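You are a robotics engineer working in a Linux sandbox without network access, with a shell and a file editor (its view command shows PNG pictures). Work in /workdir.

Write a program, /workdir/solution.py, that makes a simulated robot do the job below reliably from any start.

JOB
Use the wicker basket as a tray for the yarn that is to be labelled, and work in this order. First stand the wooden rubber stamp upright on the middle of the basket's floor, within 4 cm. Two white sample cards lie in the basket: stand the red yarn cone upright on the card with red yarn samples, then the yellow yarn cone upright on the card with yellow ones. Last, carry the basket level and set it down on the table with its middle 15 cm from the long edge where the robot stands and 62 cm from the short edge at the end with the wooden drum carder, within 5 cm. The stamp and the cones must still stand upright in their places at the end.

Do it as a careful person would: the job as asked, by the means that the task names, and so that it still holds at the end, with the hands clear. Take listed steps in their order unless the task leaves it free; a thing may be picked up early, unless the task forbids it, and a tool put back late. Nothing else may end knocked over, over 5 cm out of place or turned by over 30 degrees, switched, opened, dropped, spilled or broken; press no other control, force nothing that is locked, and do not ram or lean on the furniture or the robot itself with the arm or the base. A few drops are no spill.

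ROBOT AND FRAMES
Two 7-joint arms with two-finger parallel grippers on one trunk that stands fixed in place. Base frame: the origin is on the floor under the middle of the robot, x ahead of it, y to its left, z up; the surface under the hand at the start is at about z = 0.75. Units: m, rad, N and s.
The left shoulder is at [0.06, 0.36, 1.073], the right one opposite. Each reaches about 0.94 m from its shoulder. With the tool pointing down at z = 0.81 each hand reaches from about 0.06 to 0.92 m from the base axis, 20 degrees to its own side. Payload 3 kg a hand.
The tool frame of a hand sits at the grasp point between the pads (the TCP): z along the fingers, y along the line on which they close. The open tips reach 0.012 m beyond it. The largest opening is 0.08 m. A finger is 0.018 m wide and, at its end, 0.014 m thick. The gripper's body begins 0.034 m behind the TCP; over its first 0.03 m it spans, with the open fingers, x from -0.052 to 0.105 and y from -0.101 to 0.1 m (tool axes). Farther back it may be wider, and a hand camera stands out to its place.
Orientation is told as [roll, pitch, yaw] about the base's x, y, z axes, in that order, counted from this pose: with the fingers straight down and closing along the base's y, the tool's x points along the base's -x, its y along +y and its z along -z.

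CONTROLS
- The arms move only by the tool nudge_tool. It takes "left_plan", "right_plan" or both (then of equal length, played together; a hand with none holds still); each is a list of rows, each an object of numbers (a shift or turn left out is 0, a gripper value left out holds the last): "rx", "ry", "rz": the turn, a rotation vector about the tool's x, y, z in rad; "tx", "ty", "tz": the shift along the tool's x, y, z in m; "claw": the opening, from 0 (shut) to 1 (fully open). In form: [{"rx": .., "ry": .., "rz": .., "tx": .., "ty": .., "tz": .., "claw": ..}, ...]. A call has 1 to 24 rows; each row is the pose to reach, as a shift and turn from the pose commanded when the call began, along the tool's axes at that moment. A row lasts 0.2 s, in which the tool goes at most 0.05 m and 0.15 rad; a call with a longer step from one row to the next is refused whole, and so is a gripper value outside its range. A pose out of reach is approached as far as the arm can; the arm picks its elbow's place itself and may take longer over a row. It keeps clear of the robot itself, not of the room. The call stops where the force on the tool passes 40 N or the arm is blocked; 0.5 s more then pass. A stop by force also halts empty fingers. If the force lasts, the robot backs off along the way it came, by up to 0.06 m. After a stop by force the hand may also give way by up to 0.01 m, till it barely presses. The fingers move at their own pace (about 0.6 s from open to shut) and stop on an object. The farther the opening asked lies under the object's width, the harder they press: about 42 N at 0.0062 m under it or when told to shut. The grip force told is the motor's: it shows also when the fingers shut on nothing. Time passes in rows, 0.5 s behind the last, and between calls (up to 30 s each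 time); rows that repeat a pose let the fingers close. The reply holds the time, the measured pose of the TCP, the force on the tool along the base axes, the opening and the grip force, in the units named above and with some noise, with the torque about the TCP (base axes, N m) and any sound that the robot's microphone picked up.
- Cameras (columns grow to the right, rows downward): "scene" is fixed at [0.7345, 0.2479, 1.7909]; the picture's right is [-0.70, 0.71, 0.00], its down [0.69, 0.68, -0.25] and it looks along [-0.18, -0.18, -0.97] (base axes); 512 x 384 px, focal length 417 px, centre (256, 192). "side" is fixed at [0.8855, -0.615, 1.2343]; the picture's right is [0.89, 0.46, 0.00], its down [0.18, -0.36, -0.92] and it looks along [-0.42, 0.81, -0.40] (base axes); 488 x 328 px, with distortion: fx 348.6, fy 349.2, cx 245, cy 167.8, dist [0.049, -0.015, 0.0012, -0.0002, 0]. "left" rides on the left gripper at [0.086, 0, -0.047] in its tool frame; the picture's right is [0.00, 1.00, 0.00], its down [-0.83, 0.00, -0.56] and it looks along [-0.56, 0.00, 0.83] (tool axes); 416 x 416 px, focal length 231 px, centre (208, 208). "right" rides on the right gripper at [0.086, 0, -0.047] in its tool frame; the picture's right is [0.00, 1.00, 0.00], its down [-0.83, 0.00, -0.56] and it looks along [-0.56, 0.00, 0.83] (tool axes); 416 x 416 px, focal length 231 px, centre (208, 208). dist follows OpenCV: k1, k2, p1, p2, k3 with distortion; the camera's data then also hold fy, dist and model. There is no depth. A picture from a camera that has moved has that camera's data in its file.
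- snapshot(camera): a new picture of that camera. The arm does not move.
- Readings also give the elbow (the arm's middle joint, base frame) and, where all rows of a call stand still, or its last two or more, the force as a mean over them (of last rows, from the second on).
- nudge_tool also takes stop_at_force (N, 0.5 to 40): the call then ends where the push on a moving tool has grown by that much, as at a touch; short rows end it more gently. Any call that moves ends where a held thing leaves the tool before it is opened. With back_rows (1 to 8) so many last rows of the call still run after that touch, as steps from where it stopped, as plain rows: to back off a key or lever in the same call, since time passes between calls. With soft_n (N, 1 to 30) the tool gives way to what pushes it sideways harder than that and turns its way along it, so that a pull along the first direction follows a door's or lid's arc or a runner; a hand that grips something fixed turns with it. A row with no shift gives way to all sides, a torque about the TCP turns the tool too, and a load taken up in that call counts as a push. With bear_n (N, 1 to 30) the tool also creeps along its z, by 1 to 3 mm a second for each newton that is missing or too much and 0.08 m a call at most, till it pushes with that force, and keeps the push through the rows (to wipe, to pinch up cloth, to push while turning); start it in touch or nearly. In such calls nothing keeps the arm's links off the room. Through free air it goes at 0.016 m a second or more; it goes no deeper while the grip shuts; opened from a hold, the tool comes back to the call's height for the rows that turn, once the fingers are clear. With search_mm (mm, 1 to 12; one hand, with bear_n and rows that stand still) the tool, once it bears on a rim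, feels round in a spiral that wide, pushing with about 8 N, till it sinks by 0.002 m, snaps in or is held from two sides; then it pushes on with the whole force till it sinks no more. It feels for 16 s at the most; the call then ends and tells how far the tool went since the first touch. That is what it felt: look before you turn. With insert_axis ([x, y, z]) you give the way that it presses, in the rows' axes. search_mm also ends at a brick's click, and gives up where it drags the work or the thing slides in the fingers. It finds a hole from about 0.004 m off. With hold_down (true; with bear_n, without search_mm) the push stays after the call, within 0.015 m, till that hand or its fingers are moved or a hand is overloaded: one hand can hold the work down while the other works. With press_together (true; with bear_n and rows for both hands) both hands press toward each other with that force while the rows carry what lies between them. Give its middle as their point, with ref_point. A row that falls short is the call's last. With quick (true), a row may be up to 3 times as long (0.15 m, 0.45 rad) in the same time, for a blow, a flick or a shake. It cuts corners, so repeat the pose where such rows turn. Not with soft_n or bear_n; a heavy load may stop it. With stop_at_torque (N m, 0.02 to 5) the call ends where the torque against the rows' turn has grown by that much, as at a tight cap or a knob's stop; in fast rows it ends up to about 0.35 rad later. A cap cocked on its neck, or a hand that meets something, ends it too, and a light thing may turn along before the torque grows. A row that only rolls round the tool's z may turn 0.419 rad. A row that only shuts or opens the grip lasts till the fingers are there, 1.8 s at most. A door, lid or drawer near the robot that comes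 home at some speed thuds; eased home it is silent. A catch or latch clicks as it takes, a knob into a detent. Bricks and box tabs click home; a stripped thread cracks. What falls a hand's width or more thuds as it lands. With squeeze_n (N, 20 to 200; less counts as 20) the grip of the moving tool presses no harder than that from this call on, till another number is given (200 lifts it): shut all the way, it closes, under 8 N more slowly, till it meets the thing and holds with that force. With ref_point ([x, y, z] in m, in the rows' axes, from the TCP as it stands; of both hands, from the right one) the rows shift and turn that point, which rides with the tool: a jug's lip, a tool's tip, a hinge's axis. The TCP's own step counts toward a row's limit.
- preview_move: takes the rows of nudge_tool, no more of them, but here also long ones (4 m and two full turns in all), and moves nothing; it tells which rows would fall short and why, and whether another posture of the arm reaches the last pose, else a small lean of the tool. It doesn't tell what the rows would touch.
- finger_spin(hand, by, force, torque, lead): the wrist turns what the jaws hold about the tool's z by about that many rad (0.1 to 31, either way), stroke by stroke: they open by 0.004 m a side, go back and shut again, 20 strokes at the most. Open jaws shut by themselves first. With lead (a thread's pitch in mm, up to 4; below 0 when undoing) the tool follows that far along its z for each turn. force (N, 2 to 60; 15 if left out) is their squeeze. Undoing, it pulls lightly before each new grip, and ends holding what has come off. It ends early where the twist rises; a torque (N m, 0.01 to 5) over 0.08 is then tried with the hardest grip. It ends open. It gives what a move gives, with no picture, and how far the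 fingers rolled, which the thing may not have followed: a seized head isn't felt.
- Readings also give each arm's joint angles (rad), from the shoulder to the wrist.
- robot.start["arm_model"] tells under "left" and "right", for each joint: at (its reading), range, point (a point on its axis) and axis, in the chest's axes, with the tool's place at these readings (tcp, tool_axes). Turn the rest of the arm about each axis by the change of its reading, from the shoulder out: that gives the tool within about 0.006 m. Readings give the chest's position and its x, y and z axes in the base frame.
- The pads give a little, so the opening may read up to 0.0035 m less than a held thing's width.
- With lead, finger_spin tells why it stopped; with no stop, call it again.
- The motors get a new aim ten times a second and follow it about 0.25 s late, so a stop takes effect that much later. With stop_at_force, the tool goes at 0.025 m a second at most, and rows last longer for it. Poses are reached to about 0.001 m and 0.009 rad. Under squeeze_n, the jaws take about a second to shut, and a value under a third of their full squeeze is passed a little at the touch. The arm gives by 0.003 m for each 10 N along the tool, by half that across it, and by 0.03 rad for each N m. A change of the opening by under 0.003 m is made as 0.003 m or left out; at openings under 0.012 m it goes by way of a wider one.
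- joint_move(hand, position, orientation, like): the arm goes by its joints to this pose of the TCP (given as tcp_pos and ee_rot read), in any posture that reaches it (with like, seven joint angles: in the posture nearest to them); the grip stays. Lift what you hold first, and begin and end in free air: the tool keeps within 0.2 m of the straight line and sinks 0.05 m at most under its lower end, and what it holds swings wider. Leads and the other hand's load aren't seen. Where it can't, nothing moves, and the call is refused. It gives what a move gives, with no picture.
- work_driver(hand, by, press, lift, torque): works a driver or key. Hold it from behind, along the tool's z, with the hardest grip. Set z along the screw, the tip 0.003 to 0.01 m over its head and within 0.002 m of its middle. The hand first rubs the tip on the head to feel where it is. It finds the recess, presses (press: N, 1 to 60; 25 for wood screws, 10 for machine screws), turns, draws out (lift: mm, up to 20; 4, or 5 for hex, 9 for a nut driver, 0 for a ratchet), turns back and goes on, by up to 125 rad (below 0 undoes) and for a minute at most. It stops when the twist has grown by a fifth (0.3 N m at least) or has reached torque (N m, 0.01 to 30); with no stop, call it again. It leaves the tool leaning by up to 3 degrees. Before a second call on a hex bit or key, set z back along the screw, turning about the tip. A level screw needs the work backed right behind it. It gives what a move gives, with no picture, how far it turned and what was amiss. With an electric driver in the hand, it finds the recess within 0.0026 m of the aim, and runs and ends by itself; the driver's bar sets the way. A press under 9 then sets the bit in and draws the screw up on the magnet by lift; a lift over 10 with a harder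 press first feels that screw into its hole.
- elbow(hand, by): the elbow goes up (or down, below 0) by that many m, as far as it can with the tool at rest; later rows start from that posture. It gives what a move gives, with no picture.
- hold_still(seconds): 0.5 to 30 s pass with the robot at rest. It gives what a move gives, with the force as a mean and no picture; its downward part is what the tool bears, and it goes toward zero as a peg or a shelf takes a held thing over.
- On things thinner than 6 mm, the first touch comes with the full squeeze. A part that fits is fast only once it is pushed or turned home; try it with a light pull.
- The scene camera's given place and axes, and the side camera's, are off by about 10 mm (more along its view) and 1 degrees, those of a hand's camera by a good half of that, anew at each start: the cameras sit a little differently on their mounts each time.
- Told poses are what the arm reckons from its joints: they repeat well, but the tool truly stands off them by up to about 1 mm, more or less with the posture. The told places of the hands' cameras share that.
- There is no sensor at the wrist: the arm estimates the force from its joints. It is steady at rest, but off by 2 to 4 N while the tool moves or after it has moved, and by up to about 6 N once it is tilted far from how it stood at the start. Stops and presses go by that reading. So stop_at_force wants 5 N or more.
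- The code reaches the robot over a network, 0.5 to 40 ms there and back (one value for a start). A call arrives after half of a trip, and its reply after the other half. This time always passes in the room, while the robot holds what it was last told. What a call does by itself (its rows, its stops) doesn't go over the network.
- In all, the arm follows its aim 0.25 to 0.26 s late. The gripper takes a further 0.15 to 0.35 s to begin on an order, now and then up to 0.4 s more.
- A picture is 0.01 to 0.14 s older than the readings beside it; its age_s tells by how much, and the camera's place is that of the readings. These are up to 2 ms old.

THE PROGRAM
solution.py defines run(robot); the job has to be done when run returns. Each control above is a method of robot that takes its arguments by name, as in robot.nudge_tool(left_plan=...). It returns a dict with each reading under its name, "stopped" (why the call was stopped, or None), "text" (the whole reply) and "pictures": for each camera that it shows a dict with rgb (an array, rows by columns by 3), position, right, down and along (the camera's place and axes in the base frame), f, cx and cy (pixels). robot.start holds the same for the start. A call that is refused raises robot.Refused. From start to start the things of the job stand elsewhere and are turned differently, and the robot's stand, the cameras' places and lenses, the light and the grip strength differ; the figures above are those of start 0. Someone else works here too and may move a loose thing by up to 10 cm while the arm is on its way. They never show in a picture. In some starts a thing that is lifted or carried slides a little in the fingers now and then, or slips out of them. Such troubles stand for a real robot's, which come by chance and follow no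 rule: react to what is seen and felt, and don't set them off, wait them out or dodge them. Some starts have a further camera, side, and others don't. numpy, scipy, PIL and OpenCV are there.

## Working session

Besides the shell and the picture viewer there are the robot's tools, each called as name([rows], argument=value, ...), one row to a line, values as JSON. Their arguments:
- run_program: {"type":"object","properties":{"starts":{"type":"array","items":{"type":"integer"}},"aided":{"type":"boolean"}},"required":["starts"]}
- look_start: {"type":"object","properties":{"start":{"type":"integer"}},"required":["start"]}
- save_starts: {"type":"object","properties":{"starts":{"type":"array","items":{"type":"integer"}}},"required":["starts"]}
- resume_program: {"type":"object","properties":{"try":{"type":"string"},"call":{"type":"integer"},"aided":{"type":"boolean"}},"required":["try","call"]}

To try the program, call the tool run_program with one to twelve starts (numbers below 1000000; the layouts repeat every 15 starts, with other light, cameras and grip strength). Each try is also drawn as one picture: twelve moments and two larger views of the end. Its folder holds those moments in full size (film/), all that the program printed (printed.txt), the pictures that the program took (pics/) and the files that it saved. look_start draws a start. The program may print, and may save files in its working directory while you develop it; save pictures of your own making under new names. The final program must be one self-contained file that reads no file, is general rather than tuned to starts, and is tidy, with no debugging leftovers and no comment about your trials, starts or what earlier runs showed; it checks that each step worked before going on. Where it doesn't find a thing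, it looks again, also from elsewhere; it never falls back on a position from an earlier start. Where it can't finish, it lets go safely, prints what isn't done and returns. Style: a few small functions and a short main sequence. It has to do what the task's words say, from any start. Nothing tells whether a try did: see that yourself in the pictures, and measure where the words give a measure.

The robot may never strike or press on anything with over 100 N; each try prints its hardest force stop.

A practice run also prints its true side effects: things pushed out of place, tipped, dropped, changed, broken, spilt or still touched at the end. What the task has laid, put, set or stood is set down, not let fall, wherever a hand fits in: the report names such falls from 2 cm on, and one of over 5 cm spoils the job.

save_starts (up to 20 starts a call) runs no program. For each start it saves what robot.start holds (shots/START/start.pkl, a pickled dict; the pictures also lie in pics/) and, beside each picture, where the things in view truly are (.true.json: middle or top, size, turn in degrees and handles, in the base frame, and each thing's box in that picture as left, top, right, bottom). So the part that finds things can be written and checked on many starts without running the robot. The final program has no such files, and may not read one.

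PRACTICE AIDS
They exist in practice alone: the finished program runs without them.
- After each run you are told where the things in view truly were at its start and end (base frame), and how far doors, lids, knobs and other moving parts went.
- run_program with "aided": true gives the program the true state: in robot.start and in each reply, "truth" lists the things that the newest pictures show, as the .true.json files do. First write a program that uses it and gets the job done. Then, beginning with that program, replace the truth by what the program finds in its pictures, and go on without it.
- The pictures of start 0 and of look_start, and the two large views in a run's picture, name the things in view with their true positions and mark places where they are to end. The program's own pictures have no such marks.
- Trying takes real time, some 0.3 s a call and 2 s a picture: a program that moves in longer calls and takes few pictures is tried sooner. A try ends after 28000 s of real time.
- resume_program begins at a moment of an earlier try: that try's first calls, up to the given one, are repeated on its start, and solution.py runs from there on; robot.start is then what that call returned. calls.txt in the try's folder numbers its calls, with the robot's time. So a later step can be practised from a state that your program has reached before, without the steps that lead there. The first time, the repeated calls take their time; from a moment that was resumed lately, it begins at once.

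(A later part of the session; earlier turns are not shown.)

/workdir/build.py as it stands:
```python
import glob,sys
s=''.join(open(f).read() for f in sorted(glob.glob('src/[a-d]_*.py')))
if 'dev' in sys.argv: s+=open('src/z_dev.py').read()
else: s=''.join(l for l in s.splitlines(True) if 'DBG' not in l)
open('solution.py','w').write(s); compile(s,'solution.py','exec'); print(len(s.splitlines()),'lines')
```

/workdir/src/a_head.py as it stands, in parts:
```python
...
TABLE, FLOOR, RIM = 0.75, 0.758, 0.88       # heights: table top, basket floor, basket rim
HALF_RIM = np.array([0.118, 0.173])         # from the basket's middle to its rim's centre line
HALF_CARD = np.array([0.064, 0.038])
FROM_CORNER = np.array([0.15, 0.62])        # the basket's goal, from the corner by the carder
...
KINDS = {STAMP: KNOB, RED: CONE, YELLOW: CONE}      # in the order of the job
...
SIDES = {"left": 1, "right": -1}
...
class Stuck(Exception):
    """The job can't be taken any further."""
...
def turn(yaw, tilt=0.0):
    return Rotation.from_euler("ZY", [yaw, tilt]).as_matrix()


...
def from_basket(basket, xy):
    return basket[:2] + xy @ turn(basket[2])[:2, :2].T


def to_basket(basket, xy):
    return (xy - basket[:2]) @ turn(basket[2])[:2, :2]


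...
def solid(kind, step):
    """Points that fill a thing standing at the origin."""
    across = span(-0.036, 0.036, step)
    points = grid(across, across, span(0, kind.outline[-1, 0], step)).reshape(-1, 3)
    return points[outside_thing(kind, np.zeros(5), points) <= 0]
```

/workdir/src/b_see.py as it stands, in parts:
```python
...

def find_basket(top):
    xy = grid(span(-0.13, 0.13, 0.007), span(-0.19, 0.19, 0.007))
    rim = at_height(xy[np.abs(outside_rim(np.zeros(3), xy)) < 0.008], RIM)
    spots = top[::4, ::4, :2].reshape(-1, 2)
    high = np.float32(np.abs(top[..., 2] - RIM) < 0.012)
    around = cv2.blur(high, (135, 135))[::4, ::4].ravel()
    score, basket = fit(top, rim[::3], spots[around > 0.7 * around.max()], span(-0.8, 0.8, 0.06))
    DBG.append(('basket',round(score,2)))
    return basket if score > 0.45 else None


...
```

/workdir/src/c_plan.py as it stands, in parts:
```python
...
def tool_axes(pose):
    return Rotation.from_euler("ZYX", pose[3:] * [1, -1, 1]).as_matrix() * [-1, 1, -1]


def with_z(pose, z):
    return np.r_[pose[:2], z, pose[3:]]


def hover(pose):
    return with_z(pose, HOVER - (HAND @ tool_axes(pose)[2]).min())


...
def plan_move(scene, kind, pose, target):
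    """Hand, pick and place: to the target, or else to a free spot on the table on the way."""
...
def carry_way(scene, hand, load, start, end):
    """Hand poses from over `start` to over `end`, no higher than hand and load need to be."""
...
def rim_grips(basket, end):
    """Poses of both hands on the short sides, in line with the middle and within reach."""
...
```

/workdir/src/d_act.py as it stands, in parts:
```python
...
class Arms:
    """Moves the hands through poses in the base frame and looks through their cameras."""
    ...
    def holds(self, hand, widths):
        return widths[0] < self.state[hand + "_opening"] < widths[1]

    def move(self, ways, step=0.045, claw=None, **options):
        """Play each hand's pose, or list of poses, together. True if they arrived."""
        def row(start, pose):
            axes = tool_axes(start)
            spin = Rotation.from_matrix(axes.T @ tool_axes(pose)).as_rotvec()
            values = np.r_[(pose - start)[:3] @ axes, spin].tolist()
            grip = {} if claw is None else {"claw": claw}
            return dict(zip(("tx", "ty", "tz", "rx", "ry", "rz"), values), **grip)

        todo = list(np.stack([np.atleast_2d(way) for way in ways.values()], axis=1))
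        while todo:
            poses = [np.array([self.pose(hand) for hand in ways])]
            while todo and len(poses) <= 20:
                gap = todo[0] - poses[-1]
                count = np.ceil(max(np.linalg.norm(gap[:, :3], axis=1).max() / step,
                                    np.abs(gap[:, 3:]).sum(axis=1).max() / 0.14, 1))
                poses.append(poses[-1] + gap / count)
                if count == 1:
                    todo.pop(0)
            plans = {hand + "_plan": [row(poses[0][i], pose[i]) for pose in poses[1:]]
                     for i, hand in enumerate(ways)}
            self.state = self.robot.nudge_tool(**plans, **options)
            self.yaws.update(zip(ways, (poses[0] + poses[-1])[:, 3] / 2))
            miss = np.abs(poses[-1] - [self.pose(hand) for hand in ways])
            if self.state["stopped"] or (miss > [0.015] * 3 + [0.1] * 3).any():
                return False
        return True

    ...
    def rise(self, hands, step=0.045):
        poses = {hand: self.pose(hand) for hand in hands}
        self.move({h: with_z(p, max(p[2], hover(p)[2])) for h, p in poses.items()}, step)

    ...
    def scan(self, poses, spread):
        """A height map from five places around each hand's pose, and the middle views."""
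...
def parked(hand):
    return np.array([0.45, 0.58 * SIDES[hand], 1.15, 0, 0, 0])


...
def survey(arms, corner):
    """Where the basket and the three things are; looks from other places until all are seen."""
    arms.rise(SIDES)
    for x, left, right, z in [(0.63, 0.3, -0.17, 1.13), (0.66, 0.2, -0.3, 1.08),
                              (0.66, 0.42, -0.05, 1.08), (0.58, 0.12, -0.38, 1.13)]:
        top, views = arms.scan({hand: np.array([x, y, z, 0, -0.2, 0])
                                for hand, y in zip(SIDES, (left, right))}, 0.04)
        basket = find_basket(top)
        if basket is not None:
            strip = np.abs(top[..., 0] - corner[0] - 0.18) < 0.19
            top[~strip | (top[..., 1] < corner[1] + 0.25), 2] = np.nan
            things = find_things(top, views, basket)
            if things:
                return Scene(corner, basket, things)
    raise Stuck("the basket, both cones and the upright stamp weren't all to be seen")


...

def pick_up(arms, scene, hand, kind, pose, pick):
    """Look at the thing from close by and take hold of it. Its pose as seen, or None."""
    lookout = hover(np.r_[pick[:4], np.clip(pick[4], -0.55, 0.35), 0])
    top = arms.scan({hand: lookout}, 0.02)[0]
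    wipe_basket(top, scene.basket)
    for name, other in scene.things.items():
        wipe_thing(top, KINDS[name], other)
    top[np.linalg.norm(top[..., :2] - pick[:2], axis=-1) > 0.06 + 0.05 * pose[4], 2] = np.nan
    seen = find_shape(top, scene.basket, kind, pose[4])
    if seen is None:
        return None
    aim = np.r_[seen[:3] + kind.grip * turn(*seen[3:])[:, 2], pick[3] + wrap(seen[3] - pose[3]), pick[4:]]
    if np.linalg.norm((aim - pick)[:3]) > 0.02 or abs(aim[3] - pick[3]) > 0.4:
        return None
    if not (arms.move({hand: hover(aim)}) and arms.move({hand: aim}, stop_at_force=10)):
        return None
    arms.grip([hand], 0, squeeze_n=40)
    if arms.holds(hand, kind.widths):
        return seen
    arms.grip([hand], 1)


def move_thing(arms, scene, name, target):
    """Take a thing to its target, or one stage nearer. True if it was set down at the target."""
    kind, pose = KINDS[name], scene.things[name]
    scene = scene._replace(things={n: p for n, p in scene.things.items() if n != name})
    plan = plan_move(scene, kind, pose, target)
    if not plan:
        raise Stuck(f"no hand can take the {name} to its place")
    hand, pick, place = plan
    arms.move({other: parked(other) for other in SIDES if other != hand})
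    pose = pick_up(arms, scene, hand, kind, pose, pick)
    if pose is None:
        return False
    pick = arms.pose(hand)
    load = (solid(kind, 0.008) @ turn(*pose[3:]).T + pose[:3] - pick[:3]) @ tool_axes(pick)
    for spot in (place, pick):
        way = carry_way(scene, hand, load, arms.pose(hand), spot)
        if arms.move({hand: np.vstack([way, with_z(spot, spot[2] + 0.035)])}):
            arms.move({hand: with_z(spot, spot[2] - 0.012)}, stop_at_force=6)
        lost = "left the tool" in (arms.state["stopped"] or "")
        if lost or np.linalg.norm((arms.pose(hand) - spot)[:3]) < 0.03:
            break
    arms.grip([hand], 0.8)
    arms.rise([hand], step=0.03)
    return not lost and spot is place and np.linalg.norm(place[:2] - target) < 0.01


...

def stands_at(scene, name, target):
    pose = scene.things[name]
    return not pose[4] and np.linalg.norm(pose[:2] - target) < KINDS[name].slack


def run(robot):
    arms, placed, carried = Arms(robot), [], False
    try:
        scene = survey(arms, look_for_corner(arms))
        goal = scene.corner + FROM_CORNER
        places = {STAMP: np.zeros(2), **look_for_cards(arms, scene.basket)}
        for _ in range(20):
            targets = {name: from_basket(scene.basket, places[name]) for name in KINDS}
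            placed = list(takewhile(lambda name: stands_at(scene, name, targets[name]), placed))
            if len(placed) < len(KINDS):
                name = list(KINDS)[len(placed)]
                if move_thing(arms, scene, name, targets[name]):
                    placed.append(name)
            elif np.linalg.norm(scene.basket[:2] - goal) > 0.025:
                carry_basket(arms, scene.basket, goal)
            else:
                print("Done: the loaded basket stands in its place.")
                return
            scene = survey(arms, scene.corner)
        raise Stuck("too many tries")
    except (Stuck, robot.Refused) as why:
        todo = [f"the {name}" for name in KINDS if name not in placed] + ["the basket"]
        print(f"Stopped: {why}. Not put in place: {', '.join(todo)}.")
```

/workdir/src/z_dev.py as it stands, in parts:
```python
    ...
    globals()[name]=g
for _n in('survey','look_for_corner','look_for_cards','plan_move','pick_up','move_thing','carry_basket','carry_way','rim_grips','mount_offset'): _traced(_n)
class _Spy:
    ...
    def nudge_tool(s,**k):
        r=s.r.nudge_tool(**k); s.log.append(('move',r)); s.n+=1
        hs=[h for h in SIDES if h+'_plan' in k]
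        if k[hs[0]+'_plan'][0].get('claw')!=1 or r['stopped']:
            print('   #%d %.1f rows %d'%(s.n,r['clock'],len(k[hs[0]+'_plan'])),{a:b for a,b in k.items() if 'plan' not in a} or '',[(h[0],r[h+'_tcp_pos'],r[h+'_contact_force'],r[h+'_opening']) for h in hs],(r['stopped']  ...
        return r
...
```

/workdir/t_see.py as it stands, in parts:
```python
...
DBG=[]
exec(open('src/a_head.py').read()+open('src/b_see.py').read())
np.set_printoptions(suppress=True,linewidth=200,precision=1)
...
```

resume_program(try="012_start10", call=103, aided=true)

```text
start 10: the program ran to its end; ended at 133 s after 0 calls; force stops 2, the hardest at 40 N; side effects: none; picture: runs/017_start10/film.png
truly, at the start (base frame, m): rubber stamp middle [0.724, -0.265, 0.789], turned 103.0 degrees; wicker basket middle [0.771, 0.302, 0.815], turned 95.0 degrees; red yarn cone middle [0.767, -0.046, 0.825], turned -49.0 degrees; red yarn sample card middle [0.763, 0.397, 0.759], turned 5.0 degrees; yellow yarn cone middle [0.635, -0.15, 0.825], turned 20.0 degrees; yellow yarn sample card middle [0.779, 0.207, 0.759], turned 5.0 degrees; pine table front strip top [0.72, 0.1, 0.75], turned -90.0 degrees; wide shed stick middle [0.895, -0.285, 0.754], turned -90.0 degrees
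truly, at the end (base frame, m): rubber stamp middle [0.637, -0.001, 0.789], turned 129.0 degrees; wicker basket middle [0.771, 0.302, 0.815], turned 95.0 degrees; red yarn cone middle [0.767, -0.046, 0.825], turned -49.0 degrees; red yarn sample card middle [0.763, 0.397, 0.759], turned 5.0 degrees; yellow yarn cone middle [0.635, -0.15, 0.825], turned 20.0 degrees; yellow yarn sample card middle [0.779, 0.207, 0.759], turned 5.0 degrees; pine table front strip top [0.72, 0.1, 0.75], turned -90.0 degrees; wide shed stick middle [0.895, -0.285, 0.754], turned -90.0 degrees; warp beam middle [0.983, 0.162, 0.764], turned to -0.0 degrees (shut 0.0, open -14.0); sanding block middle [0.99, -0.22, 0.765], turned -86.0 degrees
truly, parts that move: warp beam turns from 0 (shut) to -14 (open) degrees: -0 at the start, -0 to -0 on the way, -0 at the end
{'stopped': None, 'right_tcp_pos': [0.6227, -0.0105, 0.8455], 'right_contact_force': [0.3, -1.0, 2.6], 'right_opening': 0.0799, 'right_grasp_force': 0.1}
[([0.637, -0.001, 0.789], 0)]
```

```bash
cd /workdir; python3 - <<'E'
import re
p='src/d_act.py'; s=open(p).read()
old=s[s.index("def move_thing("):s.index("def stands_at(")]
new='''def let_go(arms, hands, claw):
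    """Open the hands, at first only a little so that they drag nothing along, and lift them clear."""
    arms.grip(hands, min(claw, (max(arms.state[hand + "_opening"] for hand in hands) + 0.009) / 0.08))
    arms.grip(hands, claw)
    arms.rise(hands, step=0.03)


def carry_and_set_down(arms, scene, hand, load, spot):
    """True if the held thing has come to stand at this hand pose."""
    way = carry_way(scene, hand, load, arms.pose(hand), spot)
    if arms.move({hand: np.vstack([way, with_z(spot, spot[2] + 0.035)])}):
        arms.move({hand: with_z(spot, spot[2] - 0.012)}, stop_at_force=6)
    return not arms.lost() and np.linalg.norm((arms.pose(hand) - spot)[:3]) < 0.03


def move_thing(arms, scene, name, target):
    """Take a thing to its target, or one stage nearer. True if it was set down at the target."""
    kind, pose = KINDS[name], scene.things[name]
    scene = scene._replace(things={n: p for n, p in scene.things.items() if n != name})
    plan = plan_move(scene, kind, pose, target)
    if not plan:
        raise Stuck(f"no hand can take the {name} to its place")
    hand, pick, place = plan
    arms.move({other: parked(other) for other in SIDES if other != hand})
    pose = pick_up(arms, scene, hand, kind, pose, pick)
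    if pose is None:
        return False
    pick = arms.pose(hand)
    load = (solid(kind, 0.008) @ turn(*pose[3:]).T + pose[:3] - pick[:3]) @ tool_axes(pick)
    arrived = carry_and_set_down(arms, scene, hand, load, place)
    if not (arrived or arms.lost() or carry_and_set_down(arms, scene, hand, load, pick) or arms.lost()):
        arms.move({hand: with_z(arms.pose(hand), pick[2] - 0.012)}, stop_at_force=6)
    let_go(arms, [hand], 0.8)
    return arrived and np.linalg.norm(place[:2] - target) < 0.01


def take_basket(arms, basket, end):
    """Look at the basket from close by and grip both short sides. Its pose as seen, or None."""
    lookouts = {hand: np.r_[grip[:2] - [0.03, 0], 1.02, grip[3], 0, 0]
                for hand, grip in rim_grips(basket, end).items()}
    seen = find_basket(arms.scan(lookouts, 0.025)[0], least=0.3)
    if seen is None or np.linalg.norm(seen[:2] - basket[:2]) > 0.03:
        return None
    grips = rim_grips(seen, end)
    if not (arms.move({hand: [hover(grip), with_z(grip, RIM + 0.05)] for hand, grip in grips.items()}, claw=0.5)
            and arms.move(grips, stop_at_force=10)):
        return None
    arms.grip(SIDES, 0, squeeze_n=200)
    if all(arms.holds(hand, WALL_WIDTHS) for hand in SIDES):
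        return seen
    let_go(arms, SIDES, 0.5)


def carry_basket(arms, basket, goal):
    """Carry the basket just over the table, in short stages that keep it level, and set it down."""
    end = np.r_[goal, 0]
    basket = take_basket(arms, basket, end)
    if basket is None:
        return
    heights = {hand: arms.pose(hand)[2] for hand in SIDES}
    squared = np.r_[end[0], 0.75 * basket[1] + 0.25 * end[1], 0]
    for place in np.vstack([np.linspace(basket, squared, 3), np.linspace(squared, end, 5)[1:]]):
        poses = {hand: arms.pose(hand) for hand in SIDES}
        moved = arms.move({hand: np.r_[from_basket(place, to_basket(basket, pose[:2])), heights[hand] + 0.03,
                                       pose[3] + place[2] - basket[2], pose[4:]]
                           for hand, pose in poses.items()}, step=0.025)
        if not (moved and all(arms.holds(hand, WALL_WIDTHS) for hand in SIDES)):
            break
        basket = place
    for hands in (SIDES, ["left"], ["right"]):
        arms.move({hand: with_z(arms.pose(hand), heights[hand] - 0.005) for hand in hands}, stop_at_force=10)
    let_go(arms, SIDES, 0.5)


'''
s=s.replace(old,new)
s=s.replace("arms, placed, carried = Arms(robot), [], False","arms, placed = Arms(robot), []")
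s=s.replace("except (Stuck, robot.Refused) as why:","except Stuck as why:")
s=s.replace('''            self.state = self.robot.nudge_tool(**plans, **options)
''','''            try:
                self.state = self.robot.nudge_tool(**plans, **options)
            except self.robot.Refused:
                return False
''')
s=s.replace('''    def move(self, ways''','''    def lost(self):
        return "left the tool" in (self.state["stopped"] or "")

    def move(self, ways''')
s=s.replace('''        return seen
    arms.grip([hand], 1)
''','''        return seen
    let_go(arms, [hand], 1)
''')
# let_go before pick_up
i=s.index("def let_go("); j=s.index("def carry_and_set_down(")
lg=s[i:j]; s=s[:i]+s[j:]; s=s.replace("def pick_up(",lg+"def pick_up(")
s=s.replace("basket = find_basket(top)\n","basket = find_basket(top, least=0.45)\n")
open(p,'w').write(s)
p='src/b_see.py'; s=open(p).read()
s=s.replace("def find_basket(top):\n",'def find_basket(top, least):\n    """The pose at which the rim matches the map best, or None if it scores under `least`."""\n').replace("score > 0.45 else","score > least else")
open(p,'w').write(s)
p='src/a_head.py'; s=open(p).read()
s=s.replace("HALF_CARD =","WALL_WIDTHS = (0.007, 0.022)                # openings that tell a sound grip on its wall\nHALF_CARD =")
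open(p,'w').write(s)
p='src/z_dev.py'; s=open(p).read()
s=s.replace("'carry_way','rim_grips'","'carry_way','take_basket'")
open(p,'w').write(s)
E
python3 build.py dev; cat tr.py
```

```text
732 lines
import pickle,sys
log=pickle.load(open(f'runs/{sys.argv[1]}/log.pkl','rb')); last={}
for i,(tag,r) in enumerate(log):
    for t in r.get('truth',[]):
        if 'centre' in t and any(w in t['name'] for w in sys.argv[2:]):
            v=(t['centre'],t['yaw'],t['tilt'])
            if last.get(t['name'])!=v: print(i,tag,r.get('clock'),t['name'],v); last[t['name']]=v
```

run_program(starts=[100,101,102,103,104,105,106,107], aided=true)

```text
start 100: the program ran to its end; ended at 247 s after 237 calls; force stops 0; side effects: none; picture: runs/018_start100/film.png
truly, at the start (base frame, m): rubber stamp middle [0.724, -0.265, 0.789], turned 103.0 degrees; wicker basket middle [0.771, 0.302, 0.815], turned 95.0 degrees; red yarn cone middle [0.767, -0.046, 0.825], turned -49.0 degrees; red yarn sample card middle [0.763, 0.397, 0.759], turned 5.0 degrees; yellow yarn cone middle [0.635, -0.15, 0.825], turned 20.0 degrees; yellow yarn sample card middle [0.779, 0.207, 0.759], turned 5.0 degrees; pine table front strip top [0.72, 0.1, 0.75], turned -90.0 degrees
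truly, at the end (base frame, m): rubber stamp middle [0.728, -0.244, 0.797], turned 127.0 degrees; wicker basket middle [0.733, -0.248, 0.815], turned 91.0 degrees; red yarn cone middle [0.729, -0.159, 0.833], turned 13.0 degrees; red yarn sample card middle [0.732, -0.151, 0.759], turned 0.0 degrees; yellow yarn cone middle [0.734, -0.34, 0.833], turned 16.0 degrees; yellow yarn sample card middle [0.734, -0.342, 0.759], turned 1.0 degrees; pine table front strip top [0.72, 0.1, 0.75], turned -90.0 degrees
truly, parts that move: warp beam turns from 0 (shut) to -14 (open) degrees: -0 at the start, -0 to -0 on the way, -0 at the end; row counter count key slides from 0 (shut) to 2 (open) mm: -0 at the start, -0 to -0 on the way, -0 at the end; row counter reset key slides from 0 (shut) to 2 (open) mm: -0 at the start, -0 to -0 on the way, -0 at the end; warp beam wing nut turns from 0 (shut) to 180 (open) degrees: 0 at the start, 0 to 0 on the way, 0 at the end
Done: the loaded basket stands in its place. | slips 0 | moves 4 carries 1

start 101: the program ran to its end; ended at 310 s after 275 calls; force stops 0; side effects: none; picture: runs/018_start101/film.png
truly, at the start (base frame, m): rubber stamp middle [0.61, -0.332, 0.789], turned 87.0 degrees; wicker basket middle [0.679, 0.304, 0.815], turned 91.0 degrees; red yarn cone middle [0.735, -0.102, 0.825], turned -73.0 degrees; red yarn sample card middle [0.678, 0.399, 0.759], turned 1.0 degrees; yellow yarn cone middle [0.581, -0.19, 0.825], turned -155.0 degrees; yellow yarn sample card middle [0.68, 0.209, 0.759], turned 1.0 degrees; pine table front strip top [0.67, 0.05, 0.75], turned -90.0 degrees
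truly, at the end (base frame, m): rubber stamp middle [0.688, -0.284, 0.797], turned 87.0 degrees; wicker basket middle [0.691, -0.287, 0.815], turned 90.0 degrees; red yarn cone middle [0.689, -0.188, 0.833], turned -61.0 degrees; red yarn sample card middle [0.69, -0.188, 0.759], turned 2.0 degrees; yellow yarn cone middle [0.693, -0.382, 0.833], turned -155.0 degrees; yellow yarn sample card middle [0.692, -0.382, 0.759], turned 1.0 degrees; pine table front strip top [0.67, 0.05, 0.75], turned -90.0 degrees
truly, parts that move: warp beam wing nut turns from 0 (shut) to 180 (open) degrees: 0 at the start, 0 to 0 on the way, 0 at the end; row counter count key slides from 0 (shut) to 2 (open) mm: -0 at the start, -0 to -0 on the way, -0 at the end; warp beam turns from 0 (shut) to -14 (open) degrees: -0 at the start, -0 to -0 on the way, -0 at the end; row counter reset key slides from 0 (shut) to 2 (open) mm: -0 at the start, -0 to -0 on the way, -0 at the end
Done: the loaded basket stands in its place. | slips 2 | moves 6 carries 1

start 102: the program ran to its end; ended at 235 s after 208 calls; force stops 0; side effects: none; picture: runs/018_start102/film.png
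truly, at the start (base frame, m): rubber stamp middle [0.727, -0.18, 0.789], turned -4.0 degrees; wicker basket middle [0.656, 0.383, 0.815], turned 96.0 degrees; red yarn cone middle [0.759, 0.062, 0.825], turned -74.0 degrees; red yarn sample card middle [0.646, 0.477, 0.759], turned 6.0 degrees; yellow yarn cone middle [0.645, -0.012, 0.825], turned 31.0 degrees; yellow yarn sample card middle [0.667, 0.288, 0.759], turned 6.0 degrees; pine table front strip top [0.67, 0.1, 0.75], turned -90.0 degrees
truly, at the end (base frame, m): rubber stamp middle [0.689, -0.232, 0.797], turned -17.0 degrees; wicker basket middle [0.69, -0.232, 0.815], turned 90.0 degrees; red yarn cone middle [0.69, -0.131, 0.833], turned -10.0 degrees; red yarn sample card middle [0.69, -0.137, 0.759], turned 0.0 degrees; yellow yarn cone middle [0.69, -0.321, 0.833], turned 26.0 degrees; yellow yarn sample card middle [0.69, -0.325, 0.759], turned 1.0 degrees; pine table front strip top [0.67, 0.1, 0.75], turned -90.0 degrees; wide shed stick middle [0.845, -0.285, 0.754], turned -90.0 degrees
truly, parts that move: row counter count key slides from 0 (shut) to 2 (open) mm: -0 at the start, -0 to -0 on the way, -0 at the end; warp beam wing nut turns from 0 (shut) to 180 (open) degrees: 0 at the start, 0 to 0 on the way, 0 at the end; warp beam turns from 0 (shut) to -14 (open) degrees: -0 at the start, -0 to -0 on the way, -0 at the end; row counter reset key slides from 0 (shut) to 2 (open) mm: -0 at the start, -0 to -0 on the way, -0 at the end
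Done: the loaded basket stands in its place. | slips 0 | moves 4 carries 1

start 103: the program ran to its end; ended at 78 s after 86 calls; force stops 0; side effects: stamp tipped; stamp was dropped, not set down; rubber stamp was let fall 8 cm into its place; picture: runs/018_start103/film.png
truly, at the start (base frame, m): rubber stamp middle [0.601, -0.248, 0.789], turned 46.0 degrees; wicker basket middle [0.62, 0.251, 0.815], turned 98.0 degrees; red yarn cone middle [0.667, -0.076, 0.825], turned -68.0 degrees; red yarn sample card middle [0.607, 0.345, 0.759], turned 8.0 degrees; yellow yarn cone middle [0.552, -0.059, 0.825], turned -50.0 degrees; yellow yarn sample card middle [0.633, 0.157, 0.759], turned 8.0 degrees; pine table front strip top [0.62, 0.05, 0.75], turned -90.0 degrees
truly, at the end (base frame, m): rubber stamp middle [0.701, 0.23, 0.796], turned 84.0 degrees; wicker basket middle [0.62, 0.251, 0.815], turned 98.0 degrees; red yarn cone middle [0.667, -0.076, 0.825], turned -68.0 degrees; red yarn sample card middle [0.607, 0.345, 0.759], turned 8.0 degrees; yellow yarn cone middle [0.552, -0.059, 0.825], turned -50.0 degrees; yellow yarn sample card middle [0.633, 0.157, 0.759], turned 8.0 degrees; pine table front strip top [0.62, 0.05, 0.75], turned -90.0 degrees; row counter reset key middle [0.809, 0.53, 0.771], slid to -0.0 (shut 0.0, open 0.002); row counter count key middle [0.809, 0.564, 0.771], slid to -0.0 (shut 0.0, open 0.002); row counter middle [0.82, 0.55, 0.759], turned -90.0 degrees; warp beam middle [0.883, 0.112, 0.764], turned to -0.0 degrees (shut 0.0, open -14.0); warp beam wing nut middle [0.926, 0.28, 0.764], turned to 0.0 degrees (shut 0.0, open 180.0); sanding block middle [0.89, -0.27, 0.765], turned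 -86.0 degrees
truly, parts that move: warp beam wing nut turns from 0 (shut) to 180 (open) degrees: 0 at the start, 0 to 0 on the way, 0 at the end; row counter reset key slides from 0 (shut) to 2 (open) mm: -0 at the start, -0 to -0 on the way, -0 at the end; warp beam turns from 0 (shut) to -14 (open) degrees: -0 at the start, -0 to -0 on the way, -0 at the end; row counter count key slides from 0 (shut) to 2 (open) mm: -0 at the start, -0 to -0 on the way, -0 at the end
Stopped: no hand can take the stamp to its place. Not put in place: the stamp, the red cone, the yellow cone, the basket. | slips 1 | moves 1 carries 0

start 104: the program ran to its end; ended at 235 s after 208 calls; force stops 0; side effects: none; picture: runs/018_start104/film.png
truly, at the start (base frame, m): rubber stamp middle [0.689, -0.245, 0.789], turned -142.0 degrees; wicker basket middle [0.686, 0.289, 0.815], turned -94.0 degrees; red yarn cone middle [0.733, 0.0, 0.825], turned -22.0 degrees; red yarn sample card middle [0.68, 0.194, 0.759], turned 176.0 degrees; yellow yarn cone middle [0.623, -0.15, 0.825], turned -74.0 degrees; yellow yarn sample card middle [0.692, 0.384, 0.759], turned 176.0 degrees; pine table front strip top [0.67, 0.1, 0.75], turned -90.0 degrees
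truly, at the end (base frame, m): rubber stamp middle [0.683, -0.234, 0.797], turned -91.0 degrees; wicker basket middle [0.692, -0.234, 0.815], turned -90.0 degrees; red yarn cone middle [0.691, -0.324, 0.833], turned -38.0 degrees; red yarn sample card middle [0.691, -0.328, 0.759], turned 180.0 degrees; yellow yarn cone middle [0.695, -0.135, 0.833], turned -70.0 degrees; yellow yarn sample card middle [0.692, -0.138, 0.759], turned -180.0 degrees; pine table front strip top [0.67, 0.1, 0.75], turned -90.0 degrees; wide shed stick middle [0.845, -0.285, 0.754], turned -90.0 degrees
truly, parts that move: warp beam turns from 0 (shut) to -14 (open) degrees: -0 at the start, -0 to -0 on the way, -0 at the end; warp beam wing nut turns from 0 (shut) to 180 (open) degrees: 0 at the start, 0 to 0 on the way, 0 at the end; row counter count key slides from 0 (shut) to 2 (open) mm: -0 at the start, -0 to -0 on the way, -0 at the end; row counter reset key slides from 0 (shut) to 2 (open) mm: -0 at the start, -0 to -0 on the way, -0 at the end
Done: the loaded basket stands in its place. | slips 0 | moves 4 carries 1

start 105: the program ran to its end; ended at 239 s after 211 calls; force stops 0; side effects: none; picture: runs/018_start105/film.png
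truly, at the start (base frame, m): rubber stamp middle [0.732, -0.18, 0.789], turned 39.0 degrees; wicker basket middle [0.69, 0.3, 0.815], turned -90.0 degrees; red yarn cone middle [0.762, -0.071, 0.825], turned -86.0 degrees; red yarn sample card middle [0.69, 0.205, 0.759], turned 180.0 degrees; yellow yarn cone middle [0.606, -0.095, 0.825], turned 97.0 degrees; yellow yarn sample card middle [0.69, 0.395, 0.759], turned 180.0 degrees; pine table front strip top [0.67, 0.15, 0.75], turned -90.0 degrees; wide shed stick middle [0.845, -0.235, 0.754], turned -90.0 degrees
truly, at the end (base frame, m): rubber stamp middle [0.684, -0.179, 0.797], turned 54.0 degrees; wicker basket middle [0.683, -0.179, 0.815], turned -89.0 degrees; red yarn cone middle [0.683, -0.272, 0.833], turned -95.0 degrees; red yarn sample card middle [0.685, -0.274, 0.759], turned -180.0 degrees; yellow yarn cone middle [0.681, -0.085, 0.833], turned 98.0 degrees; yellow yarn sample card middle [0.682, -0.084, 0.759], turned -180.0 degrees; pine table front strip top [0.67, 0.15, 0.75], turned -90.0 degrees; wide shed stick middle [0.845, -0.235, 0.754], turned -90.0 degrees
truly, parts that move: warp beam turns from 0 (shut) to -14 (open) degrees: -0 at the start, -0 to -0 on the way, -0 at the end; warp beam wing nut turns from 0 (shut) to 180 (open) degrees: 0 at the start, 0 to 0 on the way, 0 at the end; row counter count key slides from 0 (shut) to 2 (open) mm: -0 at the start, -0 to -0 on the way, -0 at the end; row counter reset key slides from 0 (shut) to 2 (open) mm: -0 at the start, -0 to -0 on the way, -0 at the end
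Done: the loaded basket stands in its place. | slips 0 | moves 4 carries 1

start 106: the program ran to its end; ended at 197 s after 176 calls; force stops 0; side effects: none; picture: runs/018_start106/film.png
truly, at the start (base frame, m): rubber stamp middle [0.642, -0.22, 0.789], turned -152.0 degrees; wicker basket middle [0.64, 0.3, 0.815], turned -90.0 degrees; red yarn cone middle [0.726, -0.009, 0.825], turned -116.0 degrees; red yarn sample card middle [0.64, 0.205, 0.759], turned 180.0 degrees; yellow yarn cone middle [0.549, -0.102, 0.825], turned 70.0 degrees; yellow yarn sample card middle [0.64, 0.395, 0.759], turned 180.0 degrees; pine table front strip top [0.62, 0.15, 0.75], turned -90.0 degrees
truly, at the end (base frame, m): rubber stamp middle [0.634, -0.177, 0.797], turned -146.0 degrees; wicker basket middle [0.631, -0.179, 0.815], turned -90.0 degrees; red yarn cone middle [0.633, -0.266, 0.833], turned -114.0 degrees; red yarn sample card middle [0.632, -0.272, 0.759], turned -180.0 degrees; yellow yarn cone middle [0.633, -0.08, 0.833], turned 73.0 degrees; yellow yarn sample card middle [0.632, -0.083, 0.759], turned 180.0 degrees; pine table front strip top [0.62, 0.15, 0.75], turned -90.0 degrees; wide shed stick middle [0.795, -0.235, 0.754], turned -90.0 degrees; sanding block middle [0.89, -0.17, 0.765], turned -86.0 degrees
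truly, parts that move: warp beam turns from 0 (shut) to -14 (open) degrees: -0 at the start, -0 to -0 on the way, -0 at the end; warp beam wing nut turns from 0 (shut) to 180 (open) degrees: 0 at the start, 0 to 0 on the way, 0 at the end; row counter reset key slides from 0 (shut) to 2 (open) mm: -0 at the start, -0 to -0 on the way, -0 at the end; row counter count key slides from 0 (shut) to 2 (open) mm: -0 at the start, -0 to -0 on the way, -0 at the end
Done: the loaded basket stands in its place. | slips 0 | moves 3 carries 1

start 107: the program ran to its end; ended at 249 s after 223 calls; force stops 0; side effects: none; picture: runs/018_start107/film.png
truly, at the start (base frame, m): rubber stamp middle [0.699, -0.354, 0.789], turned -105.0 degrees; wicker basket middle [0.718, 0.304, 0.815], turned -85.0 degrees; red yarn cone middle [0.739, -0.111, 0.825], turned 49.0 degrees; red yarn sample card middle [0.726, 0.209, 0.759], turned -175.0 degrees; yellow yarn cone middle [0.589, -0.231, 0.825], turned -62.0 degrees; yellow yarn sample card middle [0.71, 0.399, 0.759], turned -175.0 degrees; pine table front strip top [0.67, 0.05, 0.75], turned -90.0 degrees
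truly, at the end (base frame, m): rubber stamp middle [0.682, -0.272, 0.797], turned -110.0 degrees; wicker basket middle [0.684, -0.275, 0.815], turned -90.0 degrees; red yarn cone middle [0.686, -0.365, 0.833], turned 33.0 degrees; red yarn sample card middle [0.684, -0.371, 0.759], turned 179.0 degrees; yellow yarn cone middle [0.687, -0.175, 0.833], turned 43.0 degrees; yellow yarn sample card middle [0.684, -0.179, 0.759], turned -180.0 degrees; pine table front strip top [0.67, 0.05, 0.75], turned -90.0 degrees
truly, parts that move: warp beam turns from 0 (shut) to -14 (open) degrees: -0 at the start, -0 to -0 on the way, -0 at the end; warp beam wing nut turns from 0 (shut) to 180 (open) degrees: 0 at the start, 0 to 0 on the way, 0 at the end; row counter count key slides from 0 (shut) to 2 (open) mm: -0 at the start, -0 to -0 on the way, -0 at the end; row counter reset key slides from 0 (shut) to 2 (open) mm: -0 at the start, -0 to -0 on the way, -0 at the end
Done: the loaded basket stands in its place. | slips 0 | moves 4 carries 1
```

```bash
cd /workdir; cat runs/018_start103/out.txt | cut -c1-330; python3 tr.py 018_start103 stamp
```

```text
>> look_for_corner [] [ 0.493 -0.899] ('corner', (0.3), (0.44)) cpu 0.0
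   #3 5.0 rows 1  [('l', [0.6063, 0.3262, 1.1001], [0.6, -1.0, -1.4], 0.08), ('r', [0.55, -0.6503, 1.1502], [-3.2, -1.6, 0.6], 0.08)]  
>> mount_offset [] [ 0.    -0.001  0.016]  cpu 0.0
>> mount_offset [] [ 0.004 -0.005 -0.002]  cpu 0.0
>> survey [] (array([0.623, 0.252, 0.141]), {'stamp': array([ 0.604, -0.252,  0.75 ,  0.   ,  0.   ]), 'red cone': array([ 0.666, -0.072,  0.75 ,  0.   ,  0.   ]), 'yellow cone': array([ 0.55 , -0.056,  0.75 ,  0.   ,  0.   ])}) ('basket', (0.74)) ('cone', (0.57)) ('cone', (0.51)) ('knob', (0.52)) ('hue', (0.34), (0.64)) cpu 1.8
>> look_for_cards [] {'red cone': array([0.   , 0.092]), 'yellow cone': array([ 0.001, -0.097])} ('cards', array([0.36, 0.79, 0.98, 0.98], dtype=float32)) cpu 0.0
>> plan_move [] ('left', array([ 0.604, -0.252,  0.798, -3.316, -0.349,  0.   ]), array([ 0.623,  0.252,  0.806, -2.967, -0.349,  0.   ]))  cpu 0.7
   #21 18.6 rows 10  [('r', [0.4516, -0.58, 1.1503], [-4.3, -1.6, 1.6], 0.08)]  
   #33 30.2 rows 1  [('l', [0.595, -0.2451, 0.9735], [1.0, 0.0, 0.0], 0.08)]  
   #34 37.8 rows 4 {'stop_at_force': 10} [('l', [0.5944, -0.2442, 0.7983], [-0.3, 0.4, 2.1], 0.08)]  
   #35 39.1 rows 1 {'squeeze_n': 40} [('l', [0.5943, -0.2441, 0.7978], [-0.2, 0.5, 1.7], 0.0139)]  
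>> pick_up ['left'] [ 0.595 -0.245  0.75   0.     0.   ] ('knob', (0.5)) cpu 0.9
>> carry_way ['left'] (15, np.float64(0.9608402094496323))  cpu 0.2
   #36 43.8 rows 20  [('l', [0.6245, 0.2507, 0.8578], [0.7, 0.6, -0.1], 0.0)] stopped in row 20 (left hand): the held thing left the tool; the commanded pose is now the measured one 
   #37 44.9 rows 1  [('l', [0.6246, 0.2507, 0.8578], [0.8, 0.3, -0.2], 0.01)]  
   #38 46.4 rows 1  [('l', [0.6246, 0.2507, 0.8578], [0.9, 0.3, 0.0], 0.0643)]  
   #39 47.8 rows 4  [('l', [0.6244, 0.2515, 0.9743], [2.0, 1.0, -1.0], 0.0643)]  
>> move_thing ['stamp'] False  cpu 1.8
   #40 49.2 rows 1  [('l', [0.6242, 0.2509, 0.9743], [1.6, 0.5, 0.0], 0.0643), ('r', [0.4512, -0.5807, 1.1501], [-2.6, -1.1, 1.4], 0.08)]  
>> survey [] (array([0.623, 0.253, 0.134]), {'stamp': array([0.715, 0.229, 0.758, 0.   , 0.   ]), 'red cone': array([ 0.668, -0.076,  0.75 ,  0.   ,  0.   ]), 'yellow cone': array([ 0.551, -0.058,  0.75 ,  0.   ,  0.   ])}) ('basket', (0.84)) ('cone', (0.56)) ('cone', (0.63)) ('knob', (0.27)) ('basket', (0.62)) ('cone', (0.6)) (
>> plan_move [] ()  cpu 4.1
Stopped: no hand can take the stamp to its place. Not put in place: the stamp, the red cone, the yellow cone, the basket.
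0 start 0.0 rubber stamp ([0.601, -0.248, 0.789], 46.0, 0)
35 move 39.1 rubber stamp ([0.604, -0.246, 0.796], 44.0, 5)
36 move 43.8 rubber stamp ([0.701, 0.23, 0.796], 84.0, 41)
```

```bash
cd /workdir; grep -n -B6 -A8 "left the tool" runs/018_start101/out.txt | cut -c1-300; python3 tr.py 018_start101 cone
```

```text
38-   #91 111.2 rows 10  [('r', [0.4494, -0.5812, 1.1476], [-0.2, -0.2, 0.7], 0.0796)]  
39-   #102 120.0 rows 1  [('l', [0.7354, -0.1016, 0.9745], [0.9, 2.5, 0.3], 0.0796)]  
40-   #103 124.6 rows 3 {'stop_at_force': 10} [('l', [0.7346, -0.1037, 0.8719], [1.6, 0.3, 1.0], 0.0796)]  
41-   #104 126.3 rows 1 {'squeeze_n': 40} [('l', [0.7346, -0.1034, 0.8719], [1.6, 0.9, 1.1], 0.0406)]  
42->> pick_up ['left'] [ 0.735 -0.103  0.75   0.     0.   ] ('cone', (0.62)) cpu 1.0
43->> carry_way ['left'] (16, np.float64(1.0349604799074534))  cpu 0.2
44:   #105 128.1 rows 20  [('l', [0.729, 0.0032, 0.9336], [0.8, 1.3, 0.4], 0.0)] stopped in row 6 (left hand): the held thing left the tool; the commanded pose is now the measured one 
45-   #106 129.0 rows 1  [('l', [0.7293, 0.0033, 0.9337], [0.7, 1.5, 0.9], 0.0079)]  
46-   #107 130.4 rows 1  [('l', [0.7293, 0.0033, 0.9337], [0.9, 1.5, 0.7], 0.064)]  
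47-   #108 131.3 rows 2  [('l', [0.7287, 0.0034, 0.9743], [1.2, 1.6, -0.1], 0.064)]  
48->> move_thing ['red cone'] False  cpu 1.8
49-   #109 132.8 rows 1  [('l', [0.7288, 0.0033, 0.9746], [1.0, 1.8, 0.3], 0.064), ('r', [0.4491, -0.5817, 1.1481], [0.0, -0.9, 0.8], 0.0796)]  
50->> survey [] (array([0.678, 0.304, 0.018]), {'stamp': array([0.673, 0.304, 0.758, 0.   , 0.   ]), 'red cone': array([ 0.726, -0.089,  0.75 ,  0.   ,  0.   ]), 'yellow cone': array([ 0.581, -0.19 ,  0.75 ,  0.   ,  0.   ])}) ('basket', (0.81)) ('cone', (0.59)) ('cone', (0.52)) ('knob', (0.55)) ('h
51->> plan_move [] ('left', array([ 0.726, -0.089,  0.872, -0.524,  0.175,  0.   ]), array([0.675, 0.398, 0.88 , 1.047, 0.175, 0.   ]))  cpu 0.6
52-   #125 146.8 rows 10  [('r', [0.4503, -0.5801, 1.1479], [1.4, -0.1, -1.0], 0.0796)]  
53-   #136 155.2 rows 1  [('l', [0.7249, -0.0926, 0.973], [1.2, 1.9, 0.6], 0.08)]  
54-   #137 159.8 rows 3 {'stop_at_force': 10} [('l', [0.7237, -0.0927, 0.8729], [0.5, 1.6, 0.9], 0.08)]  
55-   #138 161.1 rows 1 {'squeeze_n': 40} [('l', [0.7239, -0.0924, 0.8727], [1.0, 2.3, 1.0], 0.04)]  
56->> pick_up ['left'] [ 0.724 -0.092  0.75   0.     0.   ] ('cone', (0.56)) cpu 0.9
57->> carry_way ['left'] (16, np.float64(1.0357999909446183))  cpu 0.2
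58:   #139 163.3 rows 20  [('l', [0.7191, 0.0343, 0.9954], [-0.1, 2.5, 0.1], 0.0)] stopped in row 7 (left hand): the held thing left the tool; the commanded pose is now the measured one 
59-   #140 165.0 rows 1  [('l', [0.7196, 0.0349, 0.9955], [0.0, 1.5, 0.0], 0.01)]  
60-   #141 166.4 rows 1  [('l', [0.7196, 0.0348, 0.9957], [-0.2, 1.4, 0.1], 0.0645)]  
61-   #142 167.1 rows 1  [('l', [0.7196, 0.0349, 0.9957], [-0.1, 1.3, 0.1], 0.0645)]  
62->> move_thing ['red cone'] False  cpu 1.8
63-   #143 168.6 rows 1  [('l', [0.7197, 0.0349, 0.9957], [-0.1, 1.4, 0.0], 0.0645), ('r', [0.4498, -0.5805, 1.1483], [-0.1, -1.2, 0.2], 0.0796)]  
64->> survey [] (array([0.679, 0.304, 0.015]), {'stamp': array([0.674, 0.303, 0.758, 0.   , 0.   ]), 'red cone': array([0.729, 0.011, 0.75 , 0.   , 0.   ]), 'yellow cone': array([ 0.582, -0.19 ,  0.75 ,  0.   ,  0.   ])}) ('basket', (0.79)) ('cone', (0.58)) ('cone', (0.56)) ('knob', (0.62)) ('hue', 
65->> plan_move [] ('left', array([ 0.729,  0.011,  0.872, -0.698,  0.   ,  0.   ]), array([ 0.676,  0.398,  0.88 , -0.873,  0.   ,  0.   ]))  cpu 0.6
66-   #159 185.0 rows 10  [('r', [0.4512, -0.5797, 1.1491], [0.1, -0.2, -0.2], 0.0796)]  
0 start 0.0 red yarn cone ([0.735, -0.102, 0.825], -73.0, 0)
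0 start 0.0 yellow yarn cone ([0.581, -0.19, 0.825], -155.0, 0)
104 move 126.3 red yarn cone ([0.735, -0.103, 0.825], -73.0, 1)
105 move 128.1 red yarn cone ([0.725, -0.092, 0.825], -75.0, 0)
138 move 161.1 red yarn cone ([0.724, -0.093, 0.825], -75.0, 0)
139 move 163.3 red yarn cone ([0.728, 0.008, 0.825], -52.0, 0)
172 move 200.3 red yarn cone ([0.727, 0.008, 0.825], -52.0, 1)
173 move 204.6 red yarn cone ([0.675, 0.399, 0.868], -62.0, 1)
174 move 206.9 red yarn cone ([0.676, 0.399, 0.834], -62.0, 1)
175 move 208.4 red yarn cone ([0.676, 0.4, 0.833], -62.0, 0)
207 move 242.0 yellow yarn cone ([0.58, -0.191, 0.825], -155.0, 1)
208 move 246.7 yellow yarn cone ([0.682, 0.207, 0.868], -155.0, 1)
209 move 249.0 yellow yarn cone ([0.682, 0.208, 0.834], -155.0, 1)
210 move 250.5 yellow yarn cone ([0.682, 0.209, 0.833], -155.0, 0)
246 move 282.4 red yarn cone ([0.676, 0.404, 0.833], -61.0, 0)
246 move 282.4 yellow yarn cone ([0.683, 0.209, 0.833], -154.0, 0)
247 move 283.4 red yarn cone ([0.676, 0.403, 0.862], -61.0, 0)
247 move 283.4 yellow yarn cone ([0.682, 0.209, 0.861], -154.0, 0)
248 move 284.5 red yarn cone ([0.683, 0.33, 0.866], -61.0, 0)
248 move 284.5 yellow yarn cone ([0.688, 0.136, 0.865], -155.0, 0)
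249 move 285.6 red yarn cone ([0.69, 0.256, 0.863], -62.0, 0)
249 move 285.6 yellow yarn cone ([0.693, 0.062, 0.863], -155.0, 0)
250 move 287.2 red yarn cone ([0.69, 0.145, 0.864], -62.0, 1)
250 move 287.2 yellow yarn cone ([0.693, -0.049, 0.862], -155.0, 1)
251 move 288.7 red yarn cone ([0.69, 0.035, 0.864], -61.0, 1)
251 move 288.7 yellow yarn cone ([0.694, -0.16, 0.862], -155.0, 1)
252 move 290.3 red yarn cone ([0.69, -0.076, 0.863], -61.0, 0)
252 move 290.3 yellow yarn cone ([0.694, -0.271, 0.862], -155.0, 0)
253 move 291.9 red yarn cone ([0.69, -0.187, 0.863], -62.0, 0)
253 move 291.9 yellow yarn cone ([0.694, -0.381, 0.862], -155.0, 0)
254 move 294.1 red yarn cone ([0.69, -0.187, 0.833], -61.0, 0)
254 move 294.1 yellow yarn cone ([0.694, -0.382, 0.833], -155.0, 0)
255 move 295.2 red yarn cone ([0.689, -0.187, 0.833], -61.0, 0)
255 move 295.2 yellow yarn cone ([0.693, -0.382, 0.833], -155.0, 0)
256 move 296.2 red yarn cone ([0.689, -0.188, 0.833], -61.0, 0)
```

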